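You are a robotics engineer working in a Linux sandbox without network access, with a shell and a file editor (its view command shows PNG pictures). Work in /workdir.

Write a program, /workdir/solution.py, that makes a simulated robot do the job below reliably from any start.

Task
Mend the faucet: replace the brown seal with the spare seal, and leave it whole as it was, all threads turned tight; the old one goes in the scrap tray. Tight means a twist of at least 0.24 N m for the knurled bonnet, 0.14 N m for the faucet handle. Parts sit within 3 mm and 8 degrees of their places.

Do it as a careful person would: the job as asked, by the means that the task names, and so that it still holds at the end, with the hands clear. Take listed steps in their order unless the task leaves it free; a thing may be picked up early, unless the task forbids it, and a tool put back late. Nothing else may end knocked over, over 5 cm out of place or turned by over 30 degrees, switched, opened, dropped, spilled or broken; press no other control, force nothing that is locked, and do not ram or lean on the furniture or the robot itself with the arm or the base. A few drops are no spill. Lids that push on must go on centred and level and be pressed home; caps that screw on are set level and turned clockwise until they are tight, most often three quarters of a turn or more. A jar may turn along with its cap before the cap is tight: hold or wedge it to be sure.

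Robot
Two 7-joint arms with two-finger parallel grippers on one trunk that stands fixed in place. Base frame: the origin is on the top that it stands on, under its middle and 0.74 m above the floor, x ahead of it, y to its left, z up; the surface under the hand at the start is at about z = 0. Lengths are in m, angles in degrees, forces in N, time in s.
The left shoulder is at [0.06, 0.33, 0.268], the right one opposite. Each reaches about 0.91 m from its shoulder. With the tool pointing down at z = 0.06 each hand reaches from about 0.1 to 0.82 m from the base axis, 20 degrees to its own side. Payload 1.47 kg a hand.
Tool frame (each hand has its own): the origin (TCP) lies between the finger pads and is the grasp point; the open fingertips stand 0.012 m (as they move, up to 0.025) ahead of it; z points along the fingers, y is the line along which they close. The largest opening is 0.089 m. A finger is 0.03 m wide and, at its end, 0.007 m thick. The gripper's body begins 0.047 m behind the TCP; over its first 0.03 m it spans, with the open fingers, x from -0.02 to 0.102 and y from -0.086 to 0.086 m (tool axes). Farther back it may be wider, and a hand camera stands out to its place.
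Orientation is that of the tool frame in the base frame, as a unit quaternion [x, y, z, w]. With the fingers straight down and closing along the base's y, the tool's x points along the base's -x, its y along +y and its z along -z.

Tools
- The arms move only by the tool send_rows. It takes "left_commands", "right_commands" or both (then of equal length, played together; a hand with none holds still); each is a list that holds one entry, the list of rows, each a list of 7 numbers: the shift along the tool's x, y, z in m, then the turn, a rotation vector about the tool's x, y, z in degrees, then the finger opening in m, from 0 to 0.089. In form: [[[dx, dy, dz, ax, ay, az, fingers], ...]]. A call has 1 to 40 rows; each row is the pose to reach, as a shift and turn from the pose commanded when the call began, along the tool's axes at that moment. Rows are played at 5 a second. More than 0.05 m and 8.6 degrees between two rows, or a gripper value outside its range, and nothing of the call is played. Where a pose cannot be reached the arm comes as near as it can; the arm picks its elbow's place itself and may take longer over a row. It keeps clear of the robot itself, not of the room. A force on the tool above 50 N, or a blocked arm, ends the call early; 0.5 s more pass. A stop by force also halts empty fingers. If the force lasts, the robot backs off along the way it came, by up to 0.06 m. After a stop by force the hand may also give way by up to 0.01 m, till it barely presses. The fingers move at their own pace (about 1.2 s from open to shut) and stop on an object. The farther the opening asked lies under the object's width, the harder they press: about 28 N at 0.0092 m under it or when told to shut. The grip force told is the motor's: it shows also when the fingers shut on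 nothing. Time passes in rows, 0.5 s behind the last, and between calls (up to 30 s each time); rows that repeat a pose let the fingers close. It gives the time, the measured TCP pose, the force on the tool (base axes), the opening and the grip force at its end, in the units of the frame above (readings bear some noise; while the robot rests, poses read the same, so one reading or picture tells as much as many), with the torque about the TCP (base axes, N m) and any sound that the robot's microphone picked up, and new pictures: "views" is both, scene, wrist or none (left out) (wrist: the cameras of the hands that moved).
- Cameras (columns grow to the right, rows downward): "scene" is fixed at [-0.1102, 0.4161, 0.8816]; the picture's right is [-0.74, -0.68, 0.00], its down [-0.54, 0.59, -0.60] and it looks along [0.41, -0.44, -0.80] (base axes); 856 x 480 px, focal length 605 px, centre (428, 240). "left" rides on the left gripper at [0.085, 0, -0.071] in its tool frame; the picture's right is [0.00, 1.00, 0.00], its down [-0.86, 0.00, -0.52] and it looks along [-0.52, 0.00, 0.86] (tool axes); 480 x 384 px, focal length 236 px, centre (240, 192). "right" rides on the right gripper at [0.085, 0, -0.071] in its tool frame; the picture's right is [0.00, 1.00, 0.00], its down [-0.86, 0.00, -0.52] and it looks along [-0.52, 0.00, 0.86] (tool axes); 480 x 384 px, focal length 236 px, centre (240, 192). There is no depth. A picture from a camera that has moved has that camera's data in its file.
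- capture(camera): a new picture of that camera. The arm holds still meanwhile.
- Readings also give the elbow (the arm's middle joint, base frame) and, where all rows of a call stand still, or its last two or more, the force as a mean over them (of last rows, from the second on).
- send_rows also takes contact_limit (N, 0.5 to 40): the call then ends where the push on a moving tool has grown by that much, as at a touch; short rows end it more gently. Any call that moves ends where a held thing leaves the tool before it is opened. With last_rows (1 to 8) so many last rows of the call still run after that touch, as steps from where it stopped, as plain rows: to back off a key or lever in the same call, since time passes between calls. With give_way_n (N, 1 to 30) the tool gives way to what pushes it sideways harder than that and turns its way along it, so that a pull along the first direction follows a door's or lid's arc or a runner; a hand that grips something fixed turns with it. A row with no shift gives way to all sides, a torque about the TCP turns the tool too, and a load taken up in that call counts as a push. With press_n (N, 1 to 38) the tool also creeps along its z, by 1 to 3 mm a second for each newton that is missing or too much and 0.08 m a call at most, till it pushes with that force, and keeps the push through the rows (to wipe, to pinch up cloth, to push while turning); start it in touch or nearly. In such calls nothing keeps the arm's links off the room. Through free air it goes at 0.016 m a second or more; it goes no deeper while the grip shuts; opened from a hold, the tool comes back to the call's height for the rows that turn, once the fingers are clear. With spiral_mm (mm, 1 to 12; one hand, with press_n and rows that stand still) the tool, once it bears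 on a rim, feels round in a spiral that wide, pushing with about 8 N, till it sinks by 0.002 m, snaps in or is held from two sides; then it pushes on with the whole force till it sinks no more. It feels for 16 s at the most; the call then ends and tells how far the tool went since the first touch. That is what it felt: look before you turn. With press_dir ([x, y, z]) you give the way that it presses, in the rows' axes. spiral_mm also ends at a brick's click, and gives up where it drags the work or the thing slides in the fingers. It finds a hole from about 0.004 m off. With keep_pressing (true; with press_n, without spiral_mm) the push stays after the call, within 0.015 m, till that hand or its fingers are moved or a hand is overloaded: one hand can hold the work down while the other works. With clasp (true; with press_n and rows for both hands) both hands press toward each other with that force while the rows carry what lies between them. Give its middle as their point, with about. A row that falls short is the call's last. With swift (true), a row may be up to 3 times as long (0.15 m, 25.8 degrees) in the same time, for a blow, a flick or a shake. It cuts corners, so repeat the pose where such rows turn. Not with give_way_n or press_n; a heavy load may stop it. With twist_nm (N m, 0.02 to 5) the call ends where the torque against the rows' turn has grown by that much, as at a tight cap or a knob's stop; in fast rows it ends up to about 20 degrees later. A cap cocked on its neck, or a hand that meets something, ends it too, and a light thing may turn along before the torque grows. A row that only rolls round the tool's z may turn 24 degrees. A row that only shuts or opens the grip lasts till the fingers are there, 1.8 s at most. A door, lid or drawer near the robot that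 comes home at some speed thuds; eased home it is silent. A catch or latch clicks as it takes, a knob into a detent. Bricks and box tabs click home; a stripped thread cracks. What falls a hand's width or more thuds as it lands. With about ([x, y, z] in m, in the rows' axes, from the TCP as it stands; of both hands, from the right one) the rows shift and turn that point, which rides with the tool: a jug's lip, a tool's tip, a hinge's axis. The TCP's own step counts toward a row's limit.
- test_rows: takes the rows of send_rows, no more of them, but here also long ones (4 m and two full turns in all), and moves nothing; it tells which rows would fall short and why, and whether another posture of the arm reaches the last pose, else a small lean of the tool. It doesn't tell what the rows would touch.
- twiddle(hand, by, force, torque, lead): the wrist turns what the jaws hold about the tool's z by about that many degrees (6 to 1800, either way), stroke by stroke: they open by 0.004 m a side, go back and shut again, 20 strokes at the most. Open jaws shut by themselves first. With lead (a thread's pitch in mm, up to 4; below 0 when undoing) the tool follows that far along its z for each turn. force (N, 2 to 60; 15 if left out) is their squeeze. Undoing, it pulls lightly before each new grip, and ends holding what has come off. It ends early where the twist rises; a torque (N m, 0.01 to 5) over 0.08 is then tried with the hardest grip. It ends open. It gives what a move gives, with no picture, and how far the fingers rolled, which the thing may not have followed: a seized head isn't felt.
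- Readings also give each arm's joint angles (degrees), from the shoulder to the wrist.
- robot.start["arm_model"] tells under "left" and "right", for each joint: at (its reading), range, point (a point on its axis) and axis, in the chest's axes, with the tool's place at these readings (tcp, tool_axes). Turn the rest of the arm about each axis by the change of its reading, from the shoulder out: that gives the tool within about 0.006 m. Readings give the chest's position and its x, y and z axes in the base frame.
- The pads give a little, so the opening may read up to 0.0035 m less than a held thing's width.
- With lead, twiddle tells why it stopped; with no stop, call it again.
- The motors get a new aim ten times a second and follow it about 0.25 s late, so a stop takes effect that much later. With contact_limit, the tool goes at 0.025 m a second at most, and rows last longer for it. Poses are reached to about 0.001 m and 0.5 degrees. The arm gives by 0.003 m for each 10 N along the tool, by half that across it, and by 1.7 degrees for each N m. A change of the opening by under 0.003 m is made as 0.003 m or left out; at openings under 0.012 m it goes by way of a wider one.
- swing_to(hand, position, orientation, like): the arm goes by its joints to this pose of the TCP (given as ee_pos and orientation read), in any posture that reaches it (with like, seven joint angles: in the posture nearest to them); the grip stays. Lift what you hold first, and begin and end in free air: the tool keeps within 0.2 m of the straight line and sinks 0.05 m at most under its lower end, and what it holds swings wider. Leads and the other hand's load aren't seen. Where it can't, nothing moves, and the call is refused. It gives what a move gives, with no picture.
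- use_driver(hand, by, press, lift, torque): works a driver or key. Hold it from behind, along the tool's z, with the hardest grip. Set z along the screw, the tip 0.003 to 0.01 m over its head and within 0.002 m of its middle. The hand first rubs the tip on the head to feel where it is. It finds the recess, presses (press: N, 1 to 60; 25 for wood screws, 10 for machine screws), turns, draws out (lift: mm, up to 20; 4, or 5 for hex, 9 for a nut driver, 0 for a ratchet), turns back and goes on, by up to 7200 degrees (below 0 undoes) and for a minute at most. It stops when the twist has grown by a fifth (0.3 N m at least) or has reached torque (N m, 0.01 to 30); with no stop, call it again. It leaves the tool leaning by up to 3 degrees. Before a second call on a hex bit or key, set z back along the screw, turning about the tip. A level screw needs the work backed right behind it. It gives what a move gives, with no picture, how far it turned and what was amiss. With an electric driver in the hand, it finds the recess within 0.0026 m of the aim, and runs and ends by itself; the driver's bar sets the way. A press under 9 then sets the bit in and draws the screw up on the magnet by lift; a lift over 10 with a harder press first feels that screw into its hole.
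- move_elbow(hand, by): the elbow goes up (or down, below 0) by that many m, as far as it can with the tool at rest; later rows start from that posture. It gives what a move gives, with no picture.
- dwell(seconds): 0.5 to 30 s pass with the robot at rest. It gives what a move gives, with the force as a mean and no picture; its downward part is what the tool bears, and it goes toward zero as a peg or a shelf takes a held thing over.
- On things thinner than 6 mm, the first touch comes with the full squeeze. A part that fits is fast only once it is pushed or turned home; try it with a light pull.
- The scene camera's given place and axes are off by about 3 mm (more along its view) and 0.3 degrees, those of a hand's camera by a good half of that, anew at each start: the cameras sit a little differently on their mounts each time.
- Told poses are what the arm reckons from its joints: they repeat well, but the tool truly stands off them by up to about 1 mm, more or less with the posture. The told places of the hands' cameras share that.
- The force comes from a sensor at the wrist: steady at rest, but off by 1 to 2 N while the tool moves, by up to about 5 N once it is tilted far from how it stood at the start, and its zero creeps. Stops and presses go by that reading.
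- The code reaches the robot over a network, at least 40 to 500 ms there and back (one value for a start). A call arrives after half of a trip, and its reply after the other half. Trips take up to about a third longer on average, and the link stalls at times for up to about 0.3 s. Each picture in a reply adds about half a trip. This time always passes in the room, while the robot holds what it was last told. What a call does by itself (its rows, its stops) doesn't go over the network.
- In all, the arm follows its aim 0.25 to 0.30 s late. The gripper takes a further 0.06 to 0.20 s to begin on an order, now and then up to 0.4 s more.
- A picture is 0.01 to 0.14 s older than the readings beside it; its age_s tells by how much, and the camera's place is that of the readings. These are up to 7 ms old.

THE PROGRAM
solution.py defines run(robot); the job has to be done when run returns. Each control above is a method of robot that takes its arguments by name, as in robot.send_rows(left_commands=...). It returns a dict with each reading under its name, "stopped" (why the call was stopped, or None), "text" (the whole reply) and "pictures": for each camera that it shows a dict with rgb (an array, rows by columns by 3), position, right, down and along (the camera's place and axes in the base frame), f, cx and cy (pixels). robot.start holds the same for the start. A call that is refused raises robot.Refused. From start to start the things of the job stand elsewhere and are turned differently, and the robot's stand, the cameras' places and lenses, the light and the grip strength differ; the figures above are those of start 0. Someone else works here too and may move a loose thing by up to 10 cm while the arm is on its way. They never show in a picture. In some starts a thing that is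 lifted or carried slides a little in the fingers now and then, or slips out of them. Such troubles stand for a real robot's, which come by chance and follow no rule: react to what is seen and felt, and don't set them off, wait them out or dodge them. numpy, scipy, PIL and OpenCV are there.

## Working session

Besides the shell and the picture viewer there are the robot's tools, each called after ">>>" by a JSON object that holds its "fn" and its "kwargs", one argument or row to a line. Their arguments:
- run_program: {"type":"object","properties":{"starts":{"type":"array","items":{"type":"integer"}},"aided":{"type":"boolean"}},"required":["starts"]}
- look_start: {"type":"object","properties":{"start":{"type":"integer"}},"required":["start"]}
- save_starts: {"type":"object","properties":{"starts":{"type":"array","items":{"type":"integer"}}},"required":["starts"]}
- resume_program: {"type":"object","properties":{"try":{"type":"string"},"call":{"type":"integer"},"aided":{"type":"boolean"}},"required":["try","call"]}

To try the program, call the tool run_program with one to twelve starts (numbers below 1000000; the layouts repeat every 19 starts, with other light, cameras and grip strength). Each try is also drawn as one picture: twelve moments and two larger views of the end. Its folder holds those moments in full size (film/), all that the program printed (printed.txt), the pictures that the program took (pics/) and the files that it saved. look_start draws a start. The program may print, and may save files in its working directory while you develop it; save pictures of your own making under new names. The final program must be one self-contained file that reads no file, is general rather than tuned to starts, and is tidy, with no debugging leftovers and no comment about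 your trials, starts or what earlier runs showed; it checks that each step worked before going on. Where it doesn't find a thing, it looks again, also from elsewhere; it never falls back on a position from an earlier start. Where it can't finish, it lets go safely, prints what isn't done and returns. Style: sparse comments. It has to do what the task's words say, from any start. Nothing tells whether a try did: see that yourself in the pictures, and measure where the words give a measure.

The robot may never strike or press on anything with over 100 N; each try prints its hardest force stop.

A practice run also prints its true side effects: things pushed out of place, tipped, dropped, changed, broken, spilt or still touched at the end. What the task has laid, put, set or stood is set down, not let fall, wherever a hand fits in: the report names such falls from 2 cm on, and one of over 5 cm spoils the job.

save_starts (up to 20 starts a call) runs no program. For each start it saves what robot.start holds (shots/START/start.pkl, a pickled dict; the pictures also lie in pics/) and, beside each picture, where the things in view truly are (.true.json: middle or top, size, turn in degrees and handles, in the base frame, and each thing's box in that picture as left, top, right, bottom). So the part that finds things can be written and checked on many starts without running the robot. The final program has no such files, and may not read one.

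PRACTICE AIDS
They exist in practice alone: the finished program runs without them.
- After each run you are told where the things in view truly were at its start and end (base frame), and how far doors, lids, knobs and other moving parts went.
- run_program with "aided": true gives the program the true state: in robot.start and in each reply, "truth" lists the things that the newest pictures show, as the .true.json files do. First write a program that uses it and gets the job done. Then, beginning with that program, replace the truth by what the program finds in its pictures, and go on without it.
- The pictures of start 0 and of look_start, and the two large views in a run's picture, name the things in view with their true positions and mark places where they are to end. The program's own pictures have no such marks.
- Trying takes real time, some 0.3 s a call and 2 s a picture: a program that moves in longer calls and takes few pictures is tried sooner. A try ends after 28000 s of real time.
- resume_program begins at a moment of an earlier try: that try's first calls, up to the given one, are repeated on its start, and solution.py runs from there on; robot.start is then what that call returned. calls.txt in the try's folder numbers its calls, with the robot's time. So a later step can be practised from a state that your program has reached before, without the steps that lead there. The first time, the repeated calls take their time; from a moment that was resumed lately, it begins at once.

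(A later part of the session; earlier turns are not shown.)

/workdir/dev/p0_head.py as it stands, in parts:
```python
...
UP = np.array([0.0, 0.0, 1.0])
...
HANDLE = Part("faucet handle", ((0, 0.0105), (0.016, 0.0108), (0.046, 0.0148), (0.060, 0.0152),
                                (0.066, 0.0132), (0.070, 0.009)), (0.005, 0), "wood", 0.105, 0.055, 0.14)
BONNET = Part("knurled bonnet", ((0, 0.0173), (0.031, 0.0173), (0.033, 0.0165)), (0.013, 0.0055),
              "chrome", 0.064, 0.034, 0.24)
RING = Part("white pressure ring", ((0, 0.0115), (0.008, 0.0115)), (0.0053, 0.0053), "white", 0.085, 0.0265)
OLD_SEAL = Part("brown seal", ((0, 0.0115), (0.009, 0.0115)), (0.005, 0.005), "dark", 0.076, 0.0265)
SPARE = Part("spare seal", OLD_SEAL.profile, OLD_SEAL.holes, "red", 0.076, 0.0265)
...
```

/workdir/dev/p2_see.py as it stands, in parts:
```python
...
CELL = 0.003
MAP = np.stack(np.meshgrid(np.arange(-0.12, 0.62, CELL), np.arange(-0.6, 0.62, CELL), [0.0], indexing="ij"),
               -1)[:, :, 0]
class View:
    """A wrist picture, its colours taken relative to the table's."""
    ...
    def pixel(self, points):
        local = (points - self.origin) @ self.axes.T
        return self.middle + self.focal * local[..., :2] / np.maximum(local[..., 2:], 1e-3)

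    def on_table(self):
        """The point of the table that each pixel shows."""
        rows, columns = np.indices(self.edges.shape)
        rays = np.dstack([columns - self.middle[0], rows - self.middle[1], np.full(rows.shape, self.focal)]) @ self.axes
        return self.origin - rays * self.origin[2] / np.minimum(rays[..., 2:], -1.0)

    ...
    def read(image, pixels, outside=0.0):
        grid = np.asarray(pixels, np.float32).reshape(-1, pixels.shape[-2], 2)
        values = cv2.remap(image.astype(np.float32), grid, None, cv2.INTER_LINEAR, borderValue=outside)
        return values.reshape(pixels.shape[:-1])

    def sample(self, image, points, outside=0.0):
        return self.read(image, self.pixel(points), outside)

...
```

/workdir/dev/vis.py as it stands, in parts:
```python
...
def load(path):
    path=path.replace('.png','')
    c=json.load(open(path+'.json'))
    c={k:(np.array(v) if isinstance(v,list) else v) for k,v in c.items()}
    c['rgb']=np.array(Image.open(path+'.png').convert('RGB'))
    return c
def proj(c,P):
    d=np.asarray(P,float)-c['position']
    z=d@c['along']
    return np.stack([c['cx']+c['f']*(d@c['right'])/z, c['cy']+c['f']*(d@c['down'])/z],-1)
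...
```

>>> {"fn": "run_program", "kwargs": {
  "starts": [228,229,230,231,232,233,234,235,236,237,238,239],
  "aided": true
}}

```text
start 228: the program ran to its end; ended at 463 s after 257 calls; force stops 0; side effects: bt worn was dropped, not set down; picture: runs/036_start228/film.png
truly, at the start (base frame, m): spare seal middle [0.264, 0.3, 0.015], turned -166.0 degrees; knurled bonnet middle [0.27, 0.045, 0.08], turned -90.0 degrees; faucet handle middle [0.27, 0.045, 0.14], turned -90.0 degrees; scrap top [0.29, -0.255, 0.004], turned -90.0 degrees; faucet leaflet middle [0.512, 0.123, 0.133], turned -77.0 degrees; scrap tray middle [0.29, -0.255, 0.01], turned -90.0 degrees
truly, at the end (base frame, m): white pressure ring middle [0.256, -0.023, 0.008], turned 146.0 degrees; knurled bonnet middle [0.234, -0.104, 0.017], turned 93.0 degrees; brown seal middle [0.288, -0.265, 0.009], turned -90.0 degrees; scrap top [0.29, -0.255, 0.004], turned -90.0 degrees; scrap tray middle [0.29, -0.255, 0.01], turned -90.0 degrees

start 229: the program ran to its end; ended at 454 s after 268 calls; force stops 0; side effects: none; picture: runs/036_start229/film.png
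truly, at the start (base frame, m): spare seal middle [0.301, 0.137, 0.015], turned 17.0 degrees; knurled bonnet middle [0.27, -0.105, 0.08], turned -90.0 degrees; faucet handle middle [0.27, -0.105, 0.14], turned -90.0 degrees; scrap top [0.29, -0.405, 0.004], turned -90.0 degrees; faucet leaflet middle [0.566, -0.174, 0.133], turned -88.0 degrees; scrap tray middle [0.29, -0.405, 0.01], turned -90.0 degrees
truly, at the end (base frame, m): spare seal middle [0.301, 0.137, 0.015], turned 17.0 degrees; white pressure ring middle [0.2, 0.108, 0.004], turned -91.0 degrees; knurled bonnet middle [0.12, 0.08, 0.017], turned 83.0 degrees; faucet handle middle [0.189, -0.021, 0.014], turned -94.0 degrees; brown seal middle [0.197, -0.184, 0.011], turned 168.0 degrees; scrap tray middle [0.29, -0.405, 0.01], turned -90.0 degrees

start 230: the program ran to its end; ended at 357 s after 214 calls; force stops 0; side effects: none; picture: runs/036_start230/film.png
truly, at the start (base frame, m): spare seal middle [0.401, 0.34, 0.005], turned -166.0 degrees; knurled bonnet middle [0.17, 0.045, 0.08], turned -90.0 degrees; faucet handle middle [0.17, 0.045, 0.14], turned -90.0 degrees; faucet leaflet middle [0.501, 0.091, 0.133], turned -96.0 degrees; scrap tray middle [0.19, -0.255, 0.01], turned -90.0 degrees
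truly, at the end (base frame, m): spare seal middle [0.401, 0.34, 0.005], turned -166.0 degrees; knurled bonnet middle [0.17, 0.045, 0.085], turned 90.0 degrees; faucet handle middle [0.331, 0.089, 0.014], turned -131.0 degrees; scrap top [0.19, -0.255, 0.004], turned -90.0 degrees

start 231: the program ran to its end; ended at 453 s after 259 calls; force stops 0; side effects: bt worn was dropped, not set down; picture: runs/036_start231/film.png
truly, at the start (base frame, m): spare seal middle [0.314, 0.136, 0.005], turned -137.0 degrees; knurled bonnet middle [0.22, 0.045, 0.08], turned -90.0 degrees; faucet handle middle [0.22, 0.045, 0.14], turned -90.0 degrees; scrap top [0.24, -0.255, 0.004], turned -90.0 degrees; faucet leaflet middle [0.528, -0.016, 0.133], turned -83.0 degrees; scrap tray middle [0.24, -0.255, 0.01], turned -90.0 degrees
truly, at the end (base frame, m): white pressure ring middle [0.241, -0.101, 0.011], turned -84.0 degrees; knurled bonnet middle [0.251, -0.009, 0.023], turned 92.0 degrees; faucet handle middle [0.218, -0.098, 0.014], turned -45.0 degrees; brown seal middle [0.232, -0.233, 0.009], turned -90.0 degrees; scrap top [0.24, -0.255, 0.004], turned -90.0 degrees; scrap tray middle [0.24, -0.255, 0.01], turned -90.0 degrees

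start 232: the program ran to its end; ended at 262 s after 159 calls; force stops 1, the hardest at 50 N; side effects: none; picture: runs/036_start232/film.png
truly, at the start (base frame, m): spare seal middle [0.111, 0.116, 0.005], turned 72.0 degrees; knurled bonnet middle [0.27, -0.005, 0.08], turned -90.0 degrees; faucet handle middle [0.27, -0.005, 0.14], turned -90.0 degrees; scrap top [0.29, -0.305, 0.004], turned -90.0 degrees; faucet leaflet middle [0.532, -0.025, 0.133], turned -72.0 degrees; scrap tray middle [0.29, -0.305, 0.01], turned -90.0 degrees
truly, at the end (base frame, m): spare seal middle [0.111, 0.116, 0.005], turned 72.0 degrees; knurled bonnet middle [0.27, -0.005, 0.08], turned -90.0 degrees; faucet handle middle [0.27, -0.005, 0.144], turned -80.0 degrees; scrap top [0.29, -0.305, 0.004], turned -90.0 degrees; scrap tray middle [0.29, -0.305, 0.01], turned -90.0 degrees

start 233: the program ran to its end; ended at 523 s after 265 calls; force stops 0; side effects: bt worn was dropped, not set down; picture: runs/036_start233/film.png
truly, at the start (base frame, m): spare seal middle [0.337, 0.159, 0.005], turned 84.0 degrees; knurled bonnet middle [0.22, -0.055, 0.08], turned -90.0 degrees; faucet handle middle [0.22, -0.055, 0.14], turned -90.0 degrees; scrap top [0.24, -0.355, 0.004], turned -90.0 degrees; faucet leaflet middle [0.556, -0.017, 0.133], turned -90.0 degrees
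truly, at the end (base frame, m): spare seal middle [0.337, 0.159, 0.005], turned 84.0 degrees; white pressure ring middle [0.278, -0.223, 0.011], turned -172.0 degrees; knurled bonnet middle [0.372, -0.045, 0.018], turned -27.0 degrees; faucet handle middle [0.134, 0.185, 0.014], turned -75.0 degrees; brown seal middle [0.22, -0.184, 0.011], turned -24.0 degrees; scrap top [0.24, -0.355, 0.004], turned -90.0 degrees; scrap tray middle [0.24, -0.355, 0.01], turned -90.0 degrees

start 234: the program ran to its end; ended at 430 s after 217 calls; force stops 0; side effects: bt worn was dropped, not set down; picture: runs/036_start234/film.png
truly, at the start (base frame, m): spare seal middle [0.215, 0.152, 0.015], turned 118.0 degrees; knurled bonnet middle [0.22, -0.005, 0.08], turned -90.0 degrees; faucet handle middle [0.22, -0.005, 0.14], turned -90.0 degrees; scrap top [0.24, -0.305, 0.004], turned -90.0 degrees; faucet leaflet middle [0.472, -0.048, 0.133], turned -109.0 degrees
truly, at the end (base frame, m):

start 235: the program ran to its end; ended at 482 s after 256 calls; force stops 0; side effects: bt worn was dropped, not set down; picture: runs/036_start235/film.png
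truly, at the start (base frame, m): spare seal middle [0.364, 0.126, 0.005], turned -84.0 degrees; knurled bonnet middle [0.22, 0.045, 0.08], turned -90.0 degrees; faucet handle middle [0.22, 0.045, 0.14], turned -90.0 degrees; scrap top [0.24, -0.255, 0.004], turned -90.0 degrees; faucet leaflet middle [0.528, -0.022, 0.133], turned -100.0 degrees; scrap tray middle [0.24, -0.255, 0.01], turned -90.0 degrees
truly, at the end (base frame, m): white pressure ring middle [0.227, -0.045, 0.011], turned -173.0 degrees; knurled bonnet middle [0.24, -0.098, 0.018], turned 27.0 degrees; faucet handle middle [0.238, -0.144, 0.035], turned 85.0 degrees; scrap top [0.24, -0.255, 0.004], turned -90.0 degrees; tin beaker middle [0.33, 0.9, 0.058], turned -90.0 degrees; scrap tray middle [0.24, -0.255, 0.01], turned -90.0 degrees

start 236: the program ran to its end; ended at 506 s after 308 calls; force stops 0; side effects: bt worn was dropped, not set down; picture: runs/036_start236/film.png
truly, at the start (base frame, m): spare seal middle [0.396, 0.304, 0.005], turned 122.0 degrees; knurled bonnet middle [0.27, -0.005, 0.08], turned -90.0 degrees; faucet handle middle [0.27, -0.005, 0.14], turned -90.0 degrees; scrap top [0.29, -0.305, 0.004], turned -90.0 degrees; faucet leaflet middle [0.544, -0.015, 0.133], turned -83.0 degrees; scrap tray middle [0.29, -0.305, 0.01], turned -90.0 degrees
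truly, at the end (base frame, m): spare seal middle [0.396, 0.304, 0.005], turned 122.0 degrees; white pressure ring middle [0.024, 0.245, 0.004], turned -119.0 degrees; knurled bonnet middle [0.244, -0.229, 0.017], turned 171.0 degrees; faucet handle middle [0.068, -0.251, 0.014], turned -132.0 degrees; brown seal middle [0.374, -0.214, 0.011], turned -45.0 degrees; scrap top [0.29, -0.307, 0.004], turned -89.0 degrees; scrap tray middle [0.29, -0.307, 0.01], turned -89.0 degrees

start 237: the program ran to its end; ended at 484 s after 260 calls; force stops 0; side effects: bt worn was dropped, not set down; picture: runs/036_start237/film.png
truly, at the start (base frame, m): spare seal middle [0.182, 0.254, 0.005], turned 27.0 degrees; knurled bonnet middle [0.27, -0.105, 0.08], turned -90.0 degrees; faucet handle middle [0.27, -0.105, 0.14], turned -90.0 degrees; scrap top [0.29, -0.405, 0.004], turned -90.0 degrees; faucet leaflet middle [0.573, -0.025, 0.133], turned -108.0 degrees; scrap tray middle [0.29, -0.405, 0.01], turned -90.0 degrees
truly, at the end (base frame, m): spare seal middle [0.182, 0.254, 0.005], turned 27.0 degrees; white pressure ring middle [0.173, 0.09, 0.004], turned -77.0 degrees; knurled bonnet middle [0.264, 0.19, 0.027], turned -78.0 degrees; faucet handle middle [0.183, 0.008, 0.035], turned -86.0 degrees; brown seal middle [0.277, -0.268, 0.005], turned 75.0 degrees; scrap top [0.29, -0.405, 0.004], turned -90.0 degrees; scrap tray middle [0.29, -0.405, 0.01], turned -90.0 degrees

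start 238: the program ran to its end; ended at 436 s after 288 calls; force stops 0; side effects: bt worn was dropped, not set down; picture: runs/036_start238/film.png
truly, at the start (base frame, m): spare seal middle [0.162, 0.212, 0.005], turned -85.0 degrees; knurled bonnet middle [0.22, 0.045, 0.08], turned -90.0 degrees; faucet handle middle [0.22, 0.045, 0.14], turned -90.0 degrees; scrap top [0.24, -0.255, 0.004], turned -90.0 degrees; faucet leaflet middle [0.525, 0.171, 0.133], turned -94.0 degrees; scrap tray middle [0.24, -0.255, 0.01], turned -90.0 degrees
truly, at the end (base frame, m): spare seal middle [0.162, 0.212, 0.005], turned -85.0 degrees; white pressure ring middle [0.242, -0.043, 0.004], turned -107.0 degrees; knurled bonnet middle [0.254, -0.097, 0.017], turned 93.0 degrees; faucet handle middle [0.171, -0.216, 0.014], turned -20.0 degrees; brown seal middle [0.23, -0.144, 0.005], turned 101.0 degrees; scrap top [0.24, -0.255, 0.004], turned -90.0 degrees; tin beaker middle [0.33, 0.9, 0.058], turned -90.0 degrees; scrap tray middle [0.24, -0.255, 0.01], turned -90.0 degrees

start 239: the program ran to its end; ended at 438 s after 247 calls; force stops 1, the hardest at 87 N; side effects: bt worn was dropped, not set down; picture: runs/036_start239/film.png
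truly, at the start (base frame, m): spare seal middle [0.11, 0.23, 0.005], turned -112.0 degrees; knurled bonnet middle [0.27, -0.005, 0.08], turned -90.0 degrees; faucet handle middle [0.27, -0.005, 0.14], turned -90.0 degrees; scrap top [0.29, -0.305, 0.004], turned -90.0 degrees; faucet leaflet middle [0.584, 0.098, 0.133], turned -75.0 degrees; scrap tray middle [0.29, -0.305, 0.01], turned -90.0 degrees
truly, at the end (base frame, m): spare seal middle [0.11, 0.23, 0.005], turned -112.0 degrees; white pressure ring middle [0.318, -0.151, 0.037], turned -90.0 degrees; knurled bonnet middle [0.318, -0.152, 0.017], turned 92.0 degrees; faucet handle middle [0.239, -0.121, 0.014], turned 161.0 degrees; brown seal middle [0.284, -0.303, 0.009], turned -90.0 degrees; scrap top [0.29, -0.305, 0.004], turned -90.0 degrees; scrap tray middle [0.29, -0.305, 0.01], turned -90.0 degrees
```

```bash
cd /workdir; python3 dev/ov.py runs/036_start23[0249] | cut -c1-400; grep -n -B9 -A3 "above 50\|50 N" runs/036_start232/log.txt | cut -c1-190 | tail -24; echo; grep -v "^  #" runs/036_start239/log.txt | awk '{print}' | grep -n -B4 -A2 -E "over|50 N|above" | cut -c1-190 | tail -30
```

```text
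036_start230 357 fa0.80 162:SOUND 162:SAB drop faucet handle [300. 120. 182.] 260:SOUND 260:SAB drop knurled bonnet [170.  45. 340.] 
036_start232 261 fa0.72 175:SAB drop faucet handle [ 270. -156.  225.] 
036_start234 430 fa0.78 203:SOUND 203:SAB drop faucet handle [348.  78. 144.] 318:SOUND 318:SAB drop knurled bonnet [ 222. -156.  188.] 336:SOUND 336:SAB drop white pressure ring [261.  62. 163.] 377:SHORT@drop 377:SOUND 377:SAB drop brown seal [ 240. -304.  125.] 382:SHORT@to_height<swing<use 
036_start239 437 fa0.65 160:SOUND 160:SAB drop faucet handle [270.  -5. 225.] 258:SAB drop knurled bonnet [ 318. -150.   66.] 274:SAB drop white pressure ring [ 317. -150.   41.] 314:SOUND 314:SAB drop brown seal [ 283. -305.  164.] 

157-276.4 l fingers<back_off<drop [317.5, -152.0, 57.4] y0 w49.6 F[0.3, -0.5, -0.3] t0.01 
158-278.2 l to_height<back_off<drop [318.1, -151.3, 160.3] y0 w49.6 F[0.7, -0.3, -0.3] t0.0 
159-279.5 l to_height<swing<use [317.3, -151.4, 280.4] y0 w49.6 F[0.7, -0.6, -0.8] t0.0 
160-282.7 l swing<use [270.8, 560.0, 329.5] y90 w49.6 F[0.3, -0.6, -0.3] t0.01 
161:286.5 r hover<descend<hold_on_faucet [267.7, -5.0, 157.4] y0 w88.7 F[0.5, 0.2, -0.5] t-0.01 
162-288.7 r fingers<descend<hold_on_faucet [267.8, -5.1, 158.4] y0 w38.4 F[-0.1, -0.4, -0.3] t-0.01 
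163-289.6 r descend<hold_on_faucet<lift_off [267.8, -5.1, 158.4] y0 w38.4 F[-0.3, -0.2, -0.4] t-0.01 
--
184-346.3 l fingers<survey [269.7, 559.8, 330.4] y90 w88.4 F[0.6, -0.6, -0.4] t0.0 
185-348.5 l swing<survey [420.2, 349.5, 380.0] y-0 w88.4 F[0.9, -0.3, -0.5] t0.0 
186-350.8 l swing<survey [420.3, 150.9, 379.5] y-0 w88.4 F[0.6, -0.4, -0.3] t0.0 
187-352.5 l swing<survey [419.7, -49.2, 379.5] y0 w88.4 F[1.1, -0.2, -0.7] t0.0 
188:356.6 l hover [237.3, -121.7, 140.1] y0 w59.7 F[0.7, -0.6, -0.2] t0.01 
189:360.4 l hover [237.4, -121.8, 139.9] y90 w59.7 F[0.8, -0.4, -0.2] t0.0 
190:366.3 l hover [236.9, -122.0, 139.8] y-90 w59.7 F[0.6, -0.7, -0.4] t0.0 
191:374.5 l hover [317.0, -163.5, 140.4] y-0 w59.7 F[0.6, -0.5, -0.3] t0.01 
192:378.2 l hover [317.1, -163.8, 140.2] y90 w59.7 F[0.6, -0.4, -0.3] t0.01 
193:384.2 l hover [317.0, -163.6, 140.6] y-90 w59.7 F[0.7, -0.7, -0.8] t0.01 
194:392.4 l hover [316.4, -153.4, 140.5] y0 w59.7 F[0.8, -0.5, -0.5] t0.0 
195:396.1 l hover [316.5, -153.1, 140.1] y90 w59.7 F[0.8, -0.4, -0.2] t0.0 
196:402.1 l hover [317.3, -153.6, 140.5] y-90 w59.7 F[0.4, -0.6, -0.3] t0.0 
197-403.7 l to_height<swing<use [316.1, -153.3, 280.1] y-90 w59.7 F[0.5, -0.2, -0.6] t0.0 
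198:410.1 l swing<use<hover [270.5, 560.0, 330.7] y90 w59.7 F[0.8, -0.7, -0.4] t0.0 
199:414.2 r hover [279.6, -300.0, 139.8] y-0 w60.0 F[-0.1, -0.3, -0.2] t0.01 
200:422.4 r hover [279.5, -300.3, 140.1] y90 w60.0 F[0.3, -0.3, -0.2] t-0.01 
201:424.0 r to_height<swing<hover [278.8, -300.4, 280.5] y90 w60.0 F[0.4, -0.6, -0.1] t0.0 
202:428.7 r swing<hover [280.5, -99.7, 300.1] y-0 w60.0 F[-0.3, 0.2, -0.5] t0.0 
203:432.3 r hover [279.0, -300.4, 139.4] y-90 w60.0 F[-0.1, 0.3, -0.6] t0.0 
204-433.7 r fingers<back_off<withdraw [279.4, -300.2, 139.8] y-90 w60.0 F[-0.2, 0.2, -0.2] t0.01 
205-434.6 r to_height<back_off<withdraw [279.1, -300.5, 160.3] y-90 w60.0 F[-0.1, -0.3, -0.4] t0.01 
```

```bash
cd /workdir; grep -B7 -A4 "SAB drop faucet" runs/036_start232/log.txt | cut -c1-200; echo; awk '$1>289 && $1<315' runs/036_start239/log.txt | cut -c1-200; grep -v "captur" runs/036_start239/calls.txt | grep -i -E "stop|force" | head; echo; awk '$1>370 && $1<392' runs/036_start234/log.txt | cut -c1-260; echo; grep -B5 -A2 "SAB drop knu" runs/036_start230/log.txt | cut -c1-200
```

```text
165.7 l lift_off [271.2, -5.0, 164.6] y180 w30.4 F[-1.0, -2.0, 0.5] t0.0  | fauce [270, -5, 144] y-88 t0
167.4 l fingers<regrip<lift_off [271.3, -4.9, 164.5] y-180 w46.8 F[-0.1, -0.3, 0.0] t-0.01 
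170.1 l roll_to<regrip<lift_off [270.4, -4.7, 163.8] y-0 w46.8 F[0.0, -0.2, -0.2] t0.01 
172.0 l fingers<grip<regrip [270.8, -4.3, 163.8] y-0 w30.4 F[0.0, -0.1, 0.6] t0.01 
173.3 l to_height<touch<thread_holds [270.5, -3.7, 170.8] y0 w30.4 F[-0.1, -0.2, -0.8] t0.0  | fauce [270, -4, 151] y-88 t0
174.4 l to_height<touch<lift_off [270.4, -4.2, 178.6] y-0 w30.4 F[-0.3, -0.2, -0.9] t0.0  | fauce [270, -5, 145] y-83 t1
175.6 l drop [269.2, -4.8, 182.3] y-0 w30.4 F[1.9, -2.7, -3.1] t0.01 the force on the tool passed its l | fauce [270, -5, 144] y-80 t0
== SAB drop faucet handle [ 270. -156.  225.]
176.8 l fingers<back_off<drop [269.2, -4.8, 182.3] y-0 w50.0 F[0.0, -0.2, 0.3] t0.0 
177.7 l to_height<back_off<drop [269.2, -4.8, 182.3] y-0 w50.0 F[0.1, -0.2, 0.1] t0.0 
179.1 l fingers<descend<hold_on_faucet [269.2, -4.8, 182.3] y-0 w50.0 F[0.0, 0.0, 0.3] t0.0 
180.0 l descend<hold_on_faucet<lift_off [270.5, -4.6, 182.1] y-0 w50.0 F[0.0, -0.1, 0.2] t0.01 

289.6 r descend<hold_on_faucet<lift_off [267.8, -5.1, 158.4] y0 w38.4 F[-0.3, -0.2, -0.4] t-0.01 
292.6 r to_height<touch<descend [268.0, -5.2, 103.6] y0 w38.4 F[-0.1, -0.2, -0.1] t0.02 
294.4 r fingers<grip<hold_on_faucet [267.9, -5.2, 103.3] y0 w22.8 F[-0.1, 0.3, 0.0] t0.03 
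303.1 r wring<lift_off [268.1, -4.5, 124.1] y-45 w22.8 F[1.6, 1.7, -9.5] t0.03 
311.7 r wring<lift_off [268.1, -5.3, 150.5] y0 w22.8 F[0.1, 0.0, 0.1] t0.0 
314.5 r drop [281.8, -304.5, 86.7] y0 w50.0 F[0.1, 0.2, -0.2] t0.01 heard: thud

373.7 r wring<lift_off [219.7, -4.8, 151.4] y-0 w22.7 F[0.1, -0.1, 0.3] t0.0 
377.0 r drop [239.2, -303.7, 52.6] y-0 w50.1 F[-0.1, 0.1, 0.3] t0.01 SHORT , approached as far as the arm can: row 11 (row 11: the arm would meet[44.3, -65.9, -62.3, 181.2, -62.6, 65.1, -134.6]heard: thud
378.5 r fingers<back_off<drop [240.5, -304.5, 52.8] y-0 w50.1 F[0.0, 0.0, 0.2] t0.0 
381.3 r to_height<back_off<drop [240.2, -303.1, 160.6] y-0 w50.1 F[0.1, -0.1, 0.1] t0.0 
382.4 r to_height<swing<use [240.3, -303.3, 160.3] y-0 w50.1 F[0.0, 0.0, 0.1] t0.0 SHORT , approached as far as the arm can: row 1 (row 1: the arm would meet t[73.5, -98.9, -47.9, 167.1, -50.3, 107.4, -116.3]
385.8 r swing<use<survey [270.4, -560.1, 330.0] y-90 w50.1 F[-0.3, 0.2, 0.3] t0.01 
387.8 l fingers<survey [270.0, 560.1, 330.0] y90 w88.8 F[0.2, 0.0, -0.3] t0.02 
391.0 l swing<survey [369.7, 269.3, 389.8] y0 w88.8 F[-0.3, 0.2, -1.1] t0.05 

253.3 l roll_to<regrip<lift_off [170.0, 45.1, 103.0] y-0 w50.4 F[0.1, -0.1, -0.1] t-0.01 
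255.1 l fingers<grip<regrip [170.0, 45.1, 103.1] y-0 w34.8 F[0.0, -0.3, 0.0] t-0.01 
256.2 l to_height<touch<thread_holds [170.4, 45.2, 110.6] y-0 w34.8 F[0.2, 0.1, -1.4] t-0.01  | knurl [170, 45, 92] y91 t0
258.8 l to_height<touch<lift_off [170.2, 45.3, 158.4] y-0 w34.8 F[0.1, -0.1, -1.2] t0.0  | knurl [170, 45, 140] y91 t0
260.9 l drop [189.9, -41.0, 340.3] y-0 w50.4 F[0.1, -0.2, -0.1] t0.0 heard: thud | knurl [170, 45, 85] y90 t0
== SAB drop knurled bonnet [170.  45. 340.]
262.1 l fingers<back_off<drop [189.8, -40.5, 340.1] y-0 w50.4 F[0.2, -0.1, -0.1] t-0.01 
262.9 l to_height<back_off<drop [189.9, -40.5, 340.0] y-0 w50.4 F[0.2, 0.1, -0.1] t0.0 
```

```bash
cd /workdir; grep -B4 -A1 "SAB drop brown" runs/036_start229/log.txt runs/036_start233/log.txt -h | cut -c1-200; grep -h "passed its" runs/036_start239/log.txt | cut -c1-200; cat dev/mont.py dev/crop.py dev/vis.py; python3 - <<'E'
import json
s=json.load(open('/workdir/runs/036_start229/shots.json'))
print(len(s)); print(s[-1]['who']); 
for t in s[-1]['truth']: print(t)
E
```

```text
304.0 r fingers<grip<hold_on_faucet [270.4, -105.2, 104.9] y-0 w22.8 F[0.1, -2.3, 0.7] t-0.02 
312.6 r wring<lift_off [270.7, -105.5, 125.4] y-45 w22.8 F[1.9, -2.6, -8.0] t0.04 
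321.3 r wring<lift_off [271.2, -104.9, 152.2] y0 w22.8 F[-0.3, 0.1, -0.1] t-0.01 
324.3 r drop [275.1, -177.3, 165.5] y-86 w0.0 F[-0.1, 0.3, -0.1] t-0.01 the held thing left the tool; the heard: thud
== SAB drop brown seal [ 284. -311.  164.]
325.5 r fingers<back_off<drop [275.2, -177.5, 165.4] y-86 w49.9 F[0.0, 0.3, -0.1] t0.0 
--
354.8 r fingers<grip<hold_on_faucet [219.7, -54.7, 104.3] y-0 w22.8 F[-0.1, 0.6, -0.3] t-0.01 
363.7 r wring<lift_off [218.9, -54.8, 125.7] y-45 w22.8 F[1.2, 1.6, -9.7] t0.04 
372.5 r wring<lift_off [219.9, -55.0, 152.6] y-0 w22.8 F[-0.1, 0.4, -0.5] t0.0 
374.2 r drop [227.7, -183.4, 165.3] y-0 w50.0 F[0.0, 0.2, -0.7] t-0.01 heard: thud
== SAB drop brown seal [223. -98. 164.]
375.6 r fingers<back_off<drop [227.6, -183.3, 165.2] y-0 w50.0 F[-0.5, 0.3, -0.6] t-0.01 
274.8 l drop [317.6, -151.5, 56.9] y-0 w46.1 F[0.5, -0.6, -1.0] t0.02 the force on the tool passed its l
import sys,glob
from PIL import Image, ImageDraw
out=sys.argv[1]; cols=int(sys.argv[2]); sc=float(sys.argv[3]); fs=sys.argv[4:]
ims=[Image.open(f).convert('RGB') for f in fs]
ims=[i.resize((int(i.width*sc),int(i.height*sc)),Image.LANCZOS) for i in ims]
w=max(i.width for i in ims);h=max(i.height for i in ims)
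M=Image.new('RGB',(w*cols,h*((len(ims)+cols-1)//cols)))
for k,i in enumerate(ims):
    ImageDraw.Draw(i).text((3,3),'/'.join(fs[k].split('/')[-3::2]),fill=(0,255,0))
    M.paste(i,((k%cols)*w,(k//cols)*h))
M.save(out)
import sys
from PIL import Image, ImageDraw
out=sys.argv[1]; cols=int(sys.argv[2]); sc=float(sys.argv[3]); box=tuple(map(int,sys.argv[4].split(','))); fs=sys.argv[5:]
ims=[Image.open(f).convert('RGB').crop(box) for f in fs]
ims=[i.resize((int(i.width*sc),int(i.height*sc)),Image.LANCZOS) for i in ims]
w,h=ims[0].size
M=Image.new('RGB',(w*cols,h*((len(ims)+cols-1)//cols)))
for k,i in enumerate(ims):
    ImageDraw.Draw(i).text((3,3),'/'.join(fs[k].split('/')[-3::2]),fill=(0,255,0))
    M.paste(i,((k%cols)*w,(k//cols)*h))
M.save(out)
import json, numpy as np, cv2
from PIL import Image
def load(path):
    path=path.replace('.png','')
    c=json.load(open(path+'.json'))
    c={k:(np.array(v) if isinstance(v,list) else v) for k,v in c.items()}
    c['rgb']=np.array(Image.open(path+'.png').convert('RGB'))
    return c
def proj(c,P):
    d=np.asarray(P,float)-c['position']
    z=d@c['along']
    return np.stack([c['cx']+c['f']*(d@c['right'])/z, c['cy']+c['f']*(d@c['down'])/z],-1)
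def ortho(c,cx,cy,w,h,z,res):
    xs=cx+h/2-np.arange(int(h/res))*res; ys=cy+w/2-np.arange(int(w/res))*res
    X,Y=np.meshgrid(xs,ys,indexing='ij')
    uv=proj(c,np.stack([X,Y,np.full_like(X,z)],-1)).astype(np.float32)
    return cv2.remap(c['rgb'],uv[...,0]-.5,uv[...,1]-.5,cv2.INTER_CUBIC),xs,ys
32
['run', 'brown seal', [0.19247077041701574, -0.1922817289586894, 0.0]]
{'name': 'spare seal', 'centre': [0.301, 0.137, 0.015], 'size': [0.023, 0.023, 0.009], 'yaw': 17.0, 'tilt': 0, 'foot_top_z': [0.01, 0.019]}
{'name': 'white pressure ring', 'centre': [0.2, 0.108, 0.004], 'size': [0.023, 0.023, 0.008], 'yaw': -91.0, 'tilt': 0, 'foot_top_z': [0.0, 0.008]}
{'name': 'knurled bonnet', 'centre': [0.12, 0.08, 0.017], 'size': [0.035, 0.035, 0.033], 'yaw': 83.0, 'tilt': 180, 'foot_top_z': [0.0, 0.033]}
{'name': 'faucet handle', 'centre': [0.189, -0.021, 0.014], 'size': [0.031, 0.031, 0.07], 'yaw': -94.0, 'tilt': 87, 'foot_top_z': [-0.007, 0.036]}
{'name': 'brown seal', 'centre': [0.197, -0.184, 0.011], 'size': [0.023, 0.023, 0.009], 'yaw': 168.0, 'tilt': 90, 'foot_top_z': [-0.004, 0.026]}
{'name': 'scrap', 'top': [0.29, -0.405, 0.004], 'size': [0.114, 0.084], 'yaw': -90.0}
{'name': 'scrap tray', 'centre': [0.29, -0.405, 0.01], 'size': [0.12, 0.09, 0.02], 'yaw': -90.0, 'tilt': 0, 'foot_top_z': [0.0, 0.02]}
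{'name': 'faucet leaflet', 'centre': [0.566, -0.174, 0.133], 'size': [0.42, 0.193, 0.265], 'yaw': -88.0, 'tilt': 0, 'foot_top_z': [0.0, 0.265]}
```

```bash
cd /workdir; cat > dev/ds.py <<'E'
import json,glob,sys,numpy as np
sys.path.insert(0,'/workdir/dev')
from vis import load,proj
def shots(run):
    F=sorted((f for f in glob.glob(run+'/pics/*.png') if not f.split('/')[-1].startswith('000')),key=lambda f:int(f.split('/')[-1].split('_')[0]))
    S=json.load(open(run+'/shots.json')); assert len(F)==len(S),(run,len(F),len(S))
    for f,s in zip(F,S): s['f']=f; s['T']={t['name']:t for t in s['truth'] or []}
    return S
def closeups(runs):
    for run in runs:
        for s in shots(run):
            if s['who'][0] in('run','inspect') and s['who'][1] in s['T']: yield run,s,s['T'][s['who'][1]]
if __name__=='__main__':
    from PIL import Image,ImageDraw
    name=sys.argv[1]; tiles=[]
    for run,s,t in closeups(sorted(sum((glob.glob(p) for p in sys.argv[3:]),[]))):
        if name not in t['name']: continue
        c=load(s['f']); u,v=proj(c,t['centre']); r=int(sys.argv[2])
        im=Image.fromarray(c['rgb']).crop((int(u-r),int(v-r),int(u+r),int(v+r))).resize((140,140),Image.LANCZOS)
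        ImageDraw.Draw(im).text((2,2),f"{run.split('start')[1]} t{t['tilt']} y{t['yaw']:.0f}",fill=(0,255,0)); tiles.append(im)
    M=Image.new('RGB',(140*9,140*((len(tiles)+8)//9)))
    for k,im in enumerate(tiles): M.paste(im,(k%9*140,k//9*140))
    M.save(f'pics/cu_{name}.png'); print(len(tiles))
E
python3 dev/ds.py brown 28 'runs/036*'; python3 dev/ds.py bonnet 40 'runs/036*';  python3 dev/ds.py ring 28 'runs/036*'; python3 dev/ds.py handle 60 'runs/036*'; python3 - <<'E'
from PIL import Image
for a,b in (('brown','ring'),('bonnet','handle')):
    A,B=[Image.open(f'/workdir/pics/cu_{n}.png') for n in (a,b)]
    M=Image.new('RGB',(A.width,A.height+B.height)); M.paste(A,(0,0)); M.paste(B,(0,A.height)); M.save(f'/workdir/pics/cu_{a}_{b}.png')
E
```

```text
27
33
25
28
```

View /workdir/pics/cu_brown_ring.png

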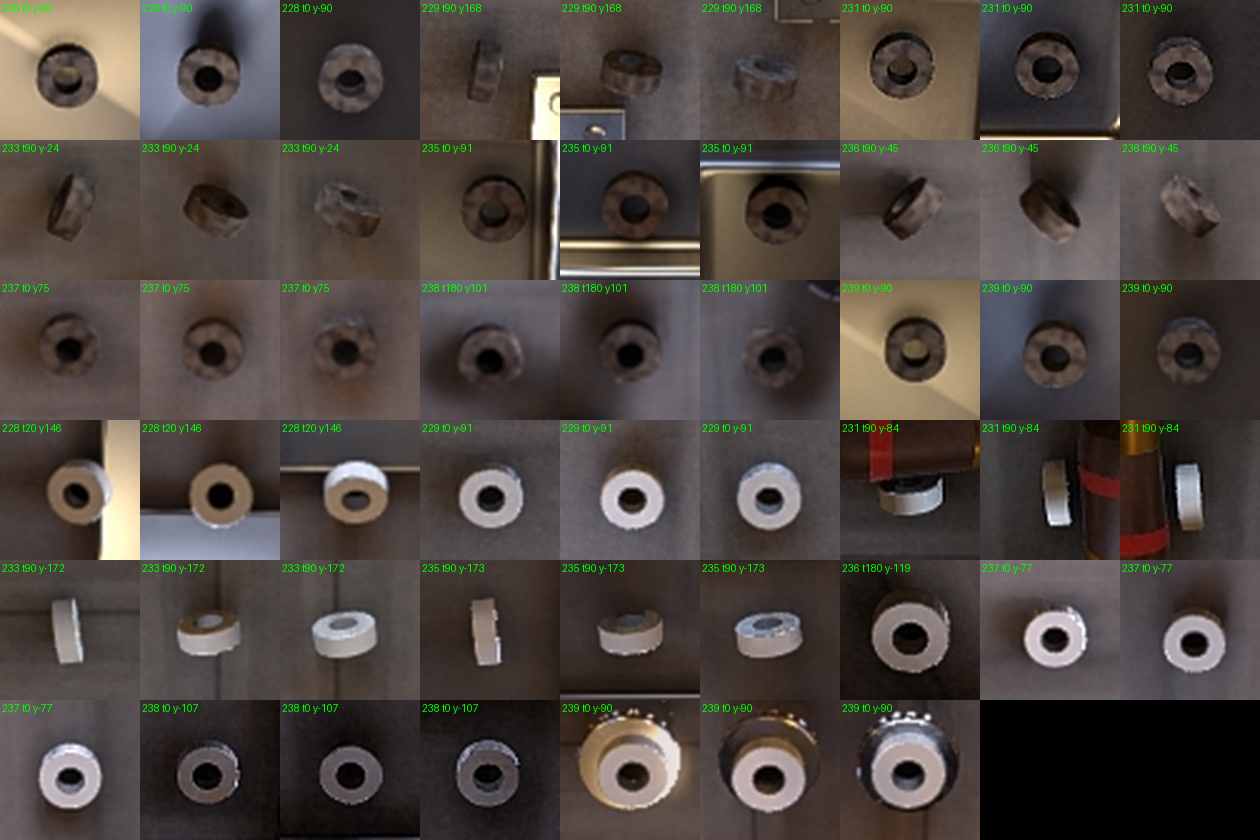

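View /workdir/pics/cu_bonnet_handle.png

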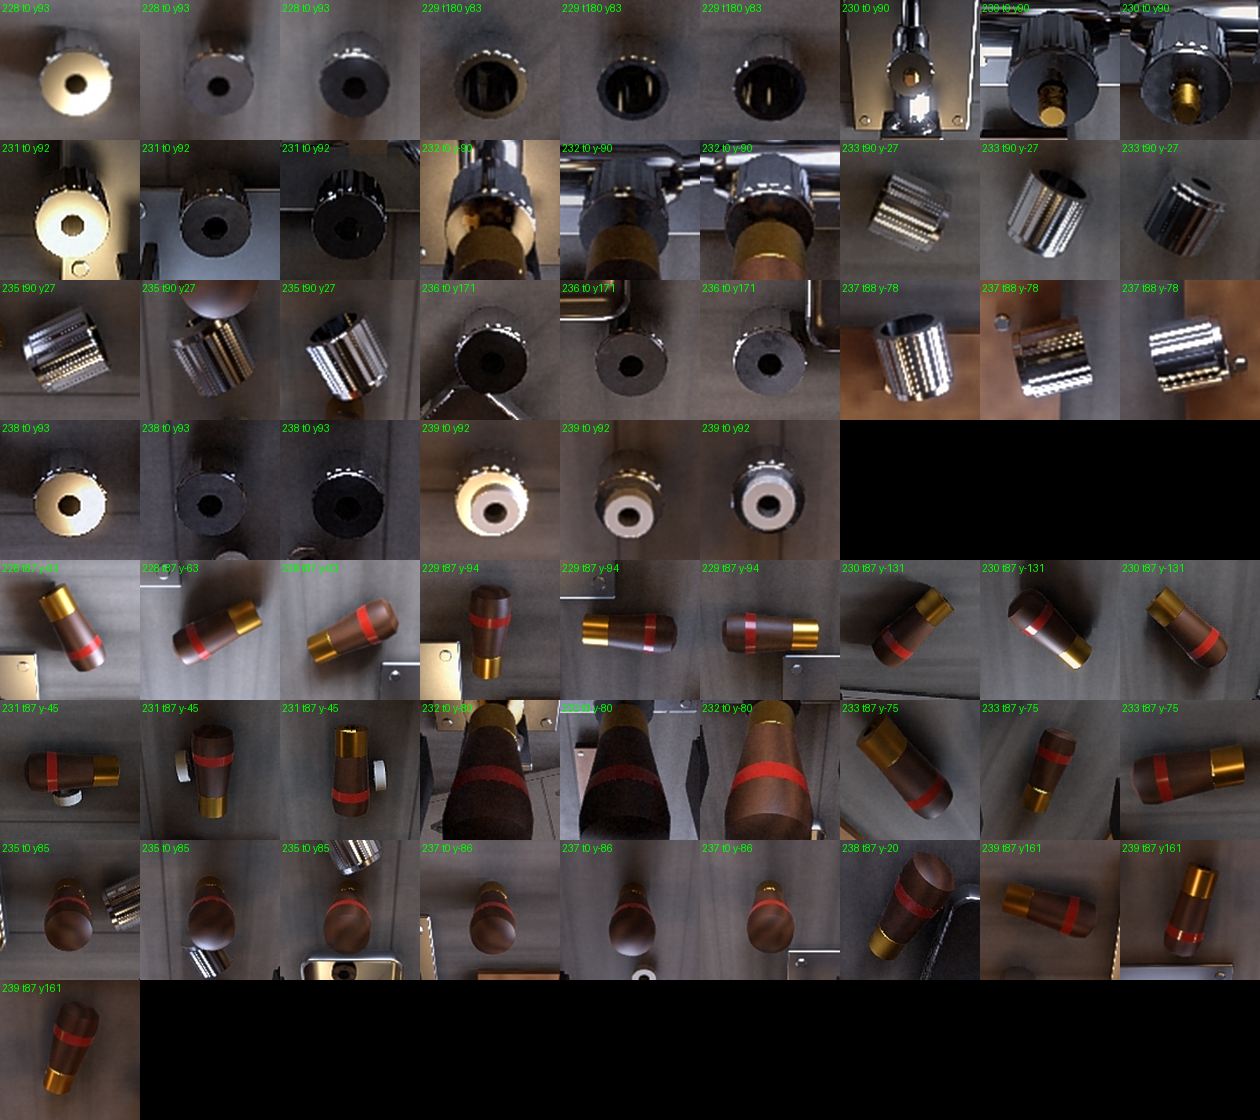

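```bash
cd /workdir; cat > dev/lib.py <<'E'
import sys,glob,numpy as np
sys.path.insert(0,'/workdir/dev')
from ds import *
exec(open('/workdir/dev/p0_head.py').read()+open('/workdir/dev/p2_see.py').read())
PARTS={p.name:p for p in (HANDLE,BONNET,RING,OLD_SEAL,SPARE)}
def V(s): return View(load(s['f']))
def surveys(run):
    S=[s for s in shots(run) if s['who'][0]=='survey']
    b=[S[6:9],S[3:6],S[0:3]]; a=[S[9:12],S[12:15],S[15:18]]
    T={}
    for s in S[9:]: T.update(s['T'])
    return b,a,T
E
cat > dev/t3.py <<'E'
from lib import *
from PIL import Image,ImageDraw
tiles=[]
for run in sys.argv[1:]:
    b,a,T=surveys(run); E=[];M=[]
    for bs,as_ in zip(b,a):
        for s0,s1 in zip(bs,as_):
            v0,v1=V(s0),V(s1)
            old=cv2.remap(v0.tone,*v0.pixel(v1.on_table()).astype(np.float32).transpose(2,0,1),cv2.INTER_LINEAR,borderMode=cv2.BORDER_REPLICATE)
            d=np.linalg.norm(v1.tone-old,axis=2); d[v1.finger_row:]=np.nan
            E.append(v1.sample(d,MAP+UP*0.008,np.nan))
    E=np.array(E); m=np.nan_to_num(np.nanmedian(E,0))
    im=Image.fromarray(np.uint8(np.clip(m[::-1,::-1]*600,0,255))).convert('RGB').resize((m.shape[1]*3//2,m.shape[0]*3//2),Image.BILINEAR); D=ImageDraw.Draw(im)
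    for n,t in T.items():
        if n in PARTS:
            r,c=(np.array(m.shape)-(np.array(t['centre'][:2])-MAP[0,0,:2])/CELL)*1.5; D.text((c+10,r-14),n[:2],fill=(0,255,0))
    D.text((2,2),run[-3:],fill=(0,255,0)); tiles.append(im)
w,h=tiles[0].size; M=Image.new('RGB',(2*w,h*((len(tiles)+1)//2)))
for k,i in enumerate(tiles): M.paste(i,(k%2*w,k//2*h))
M.save('pics/chg.png')
E
python3 dev/t3.py runs/036_start{229,233,236,237,238,231} 2>/dev/null
```

```text
(no output)
```

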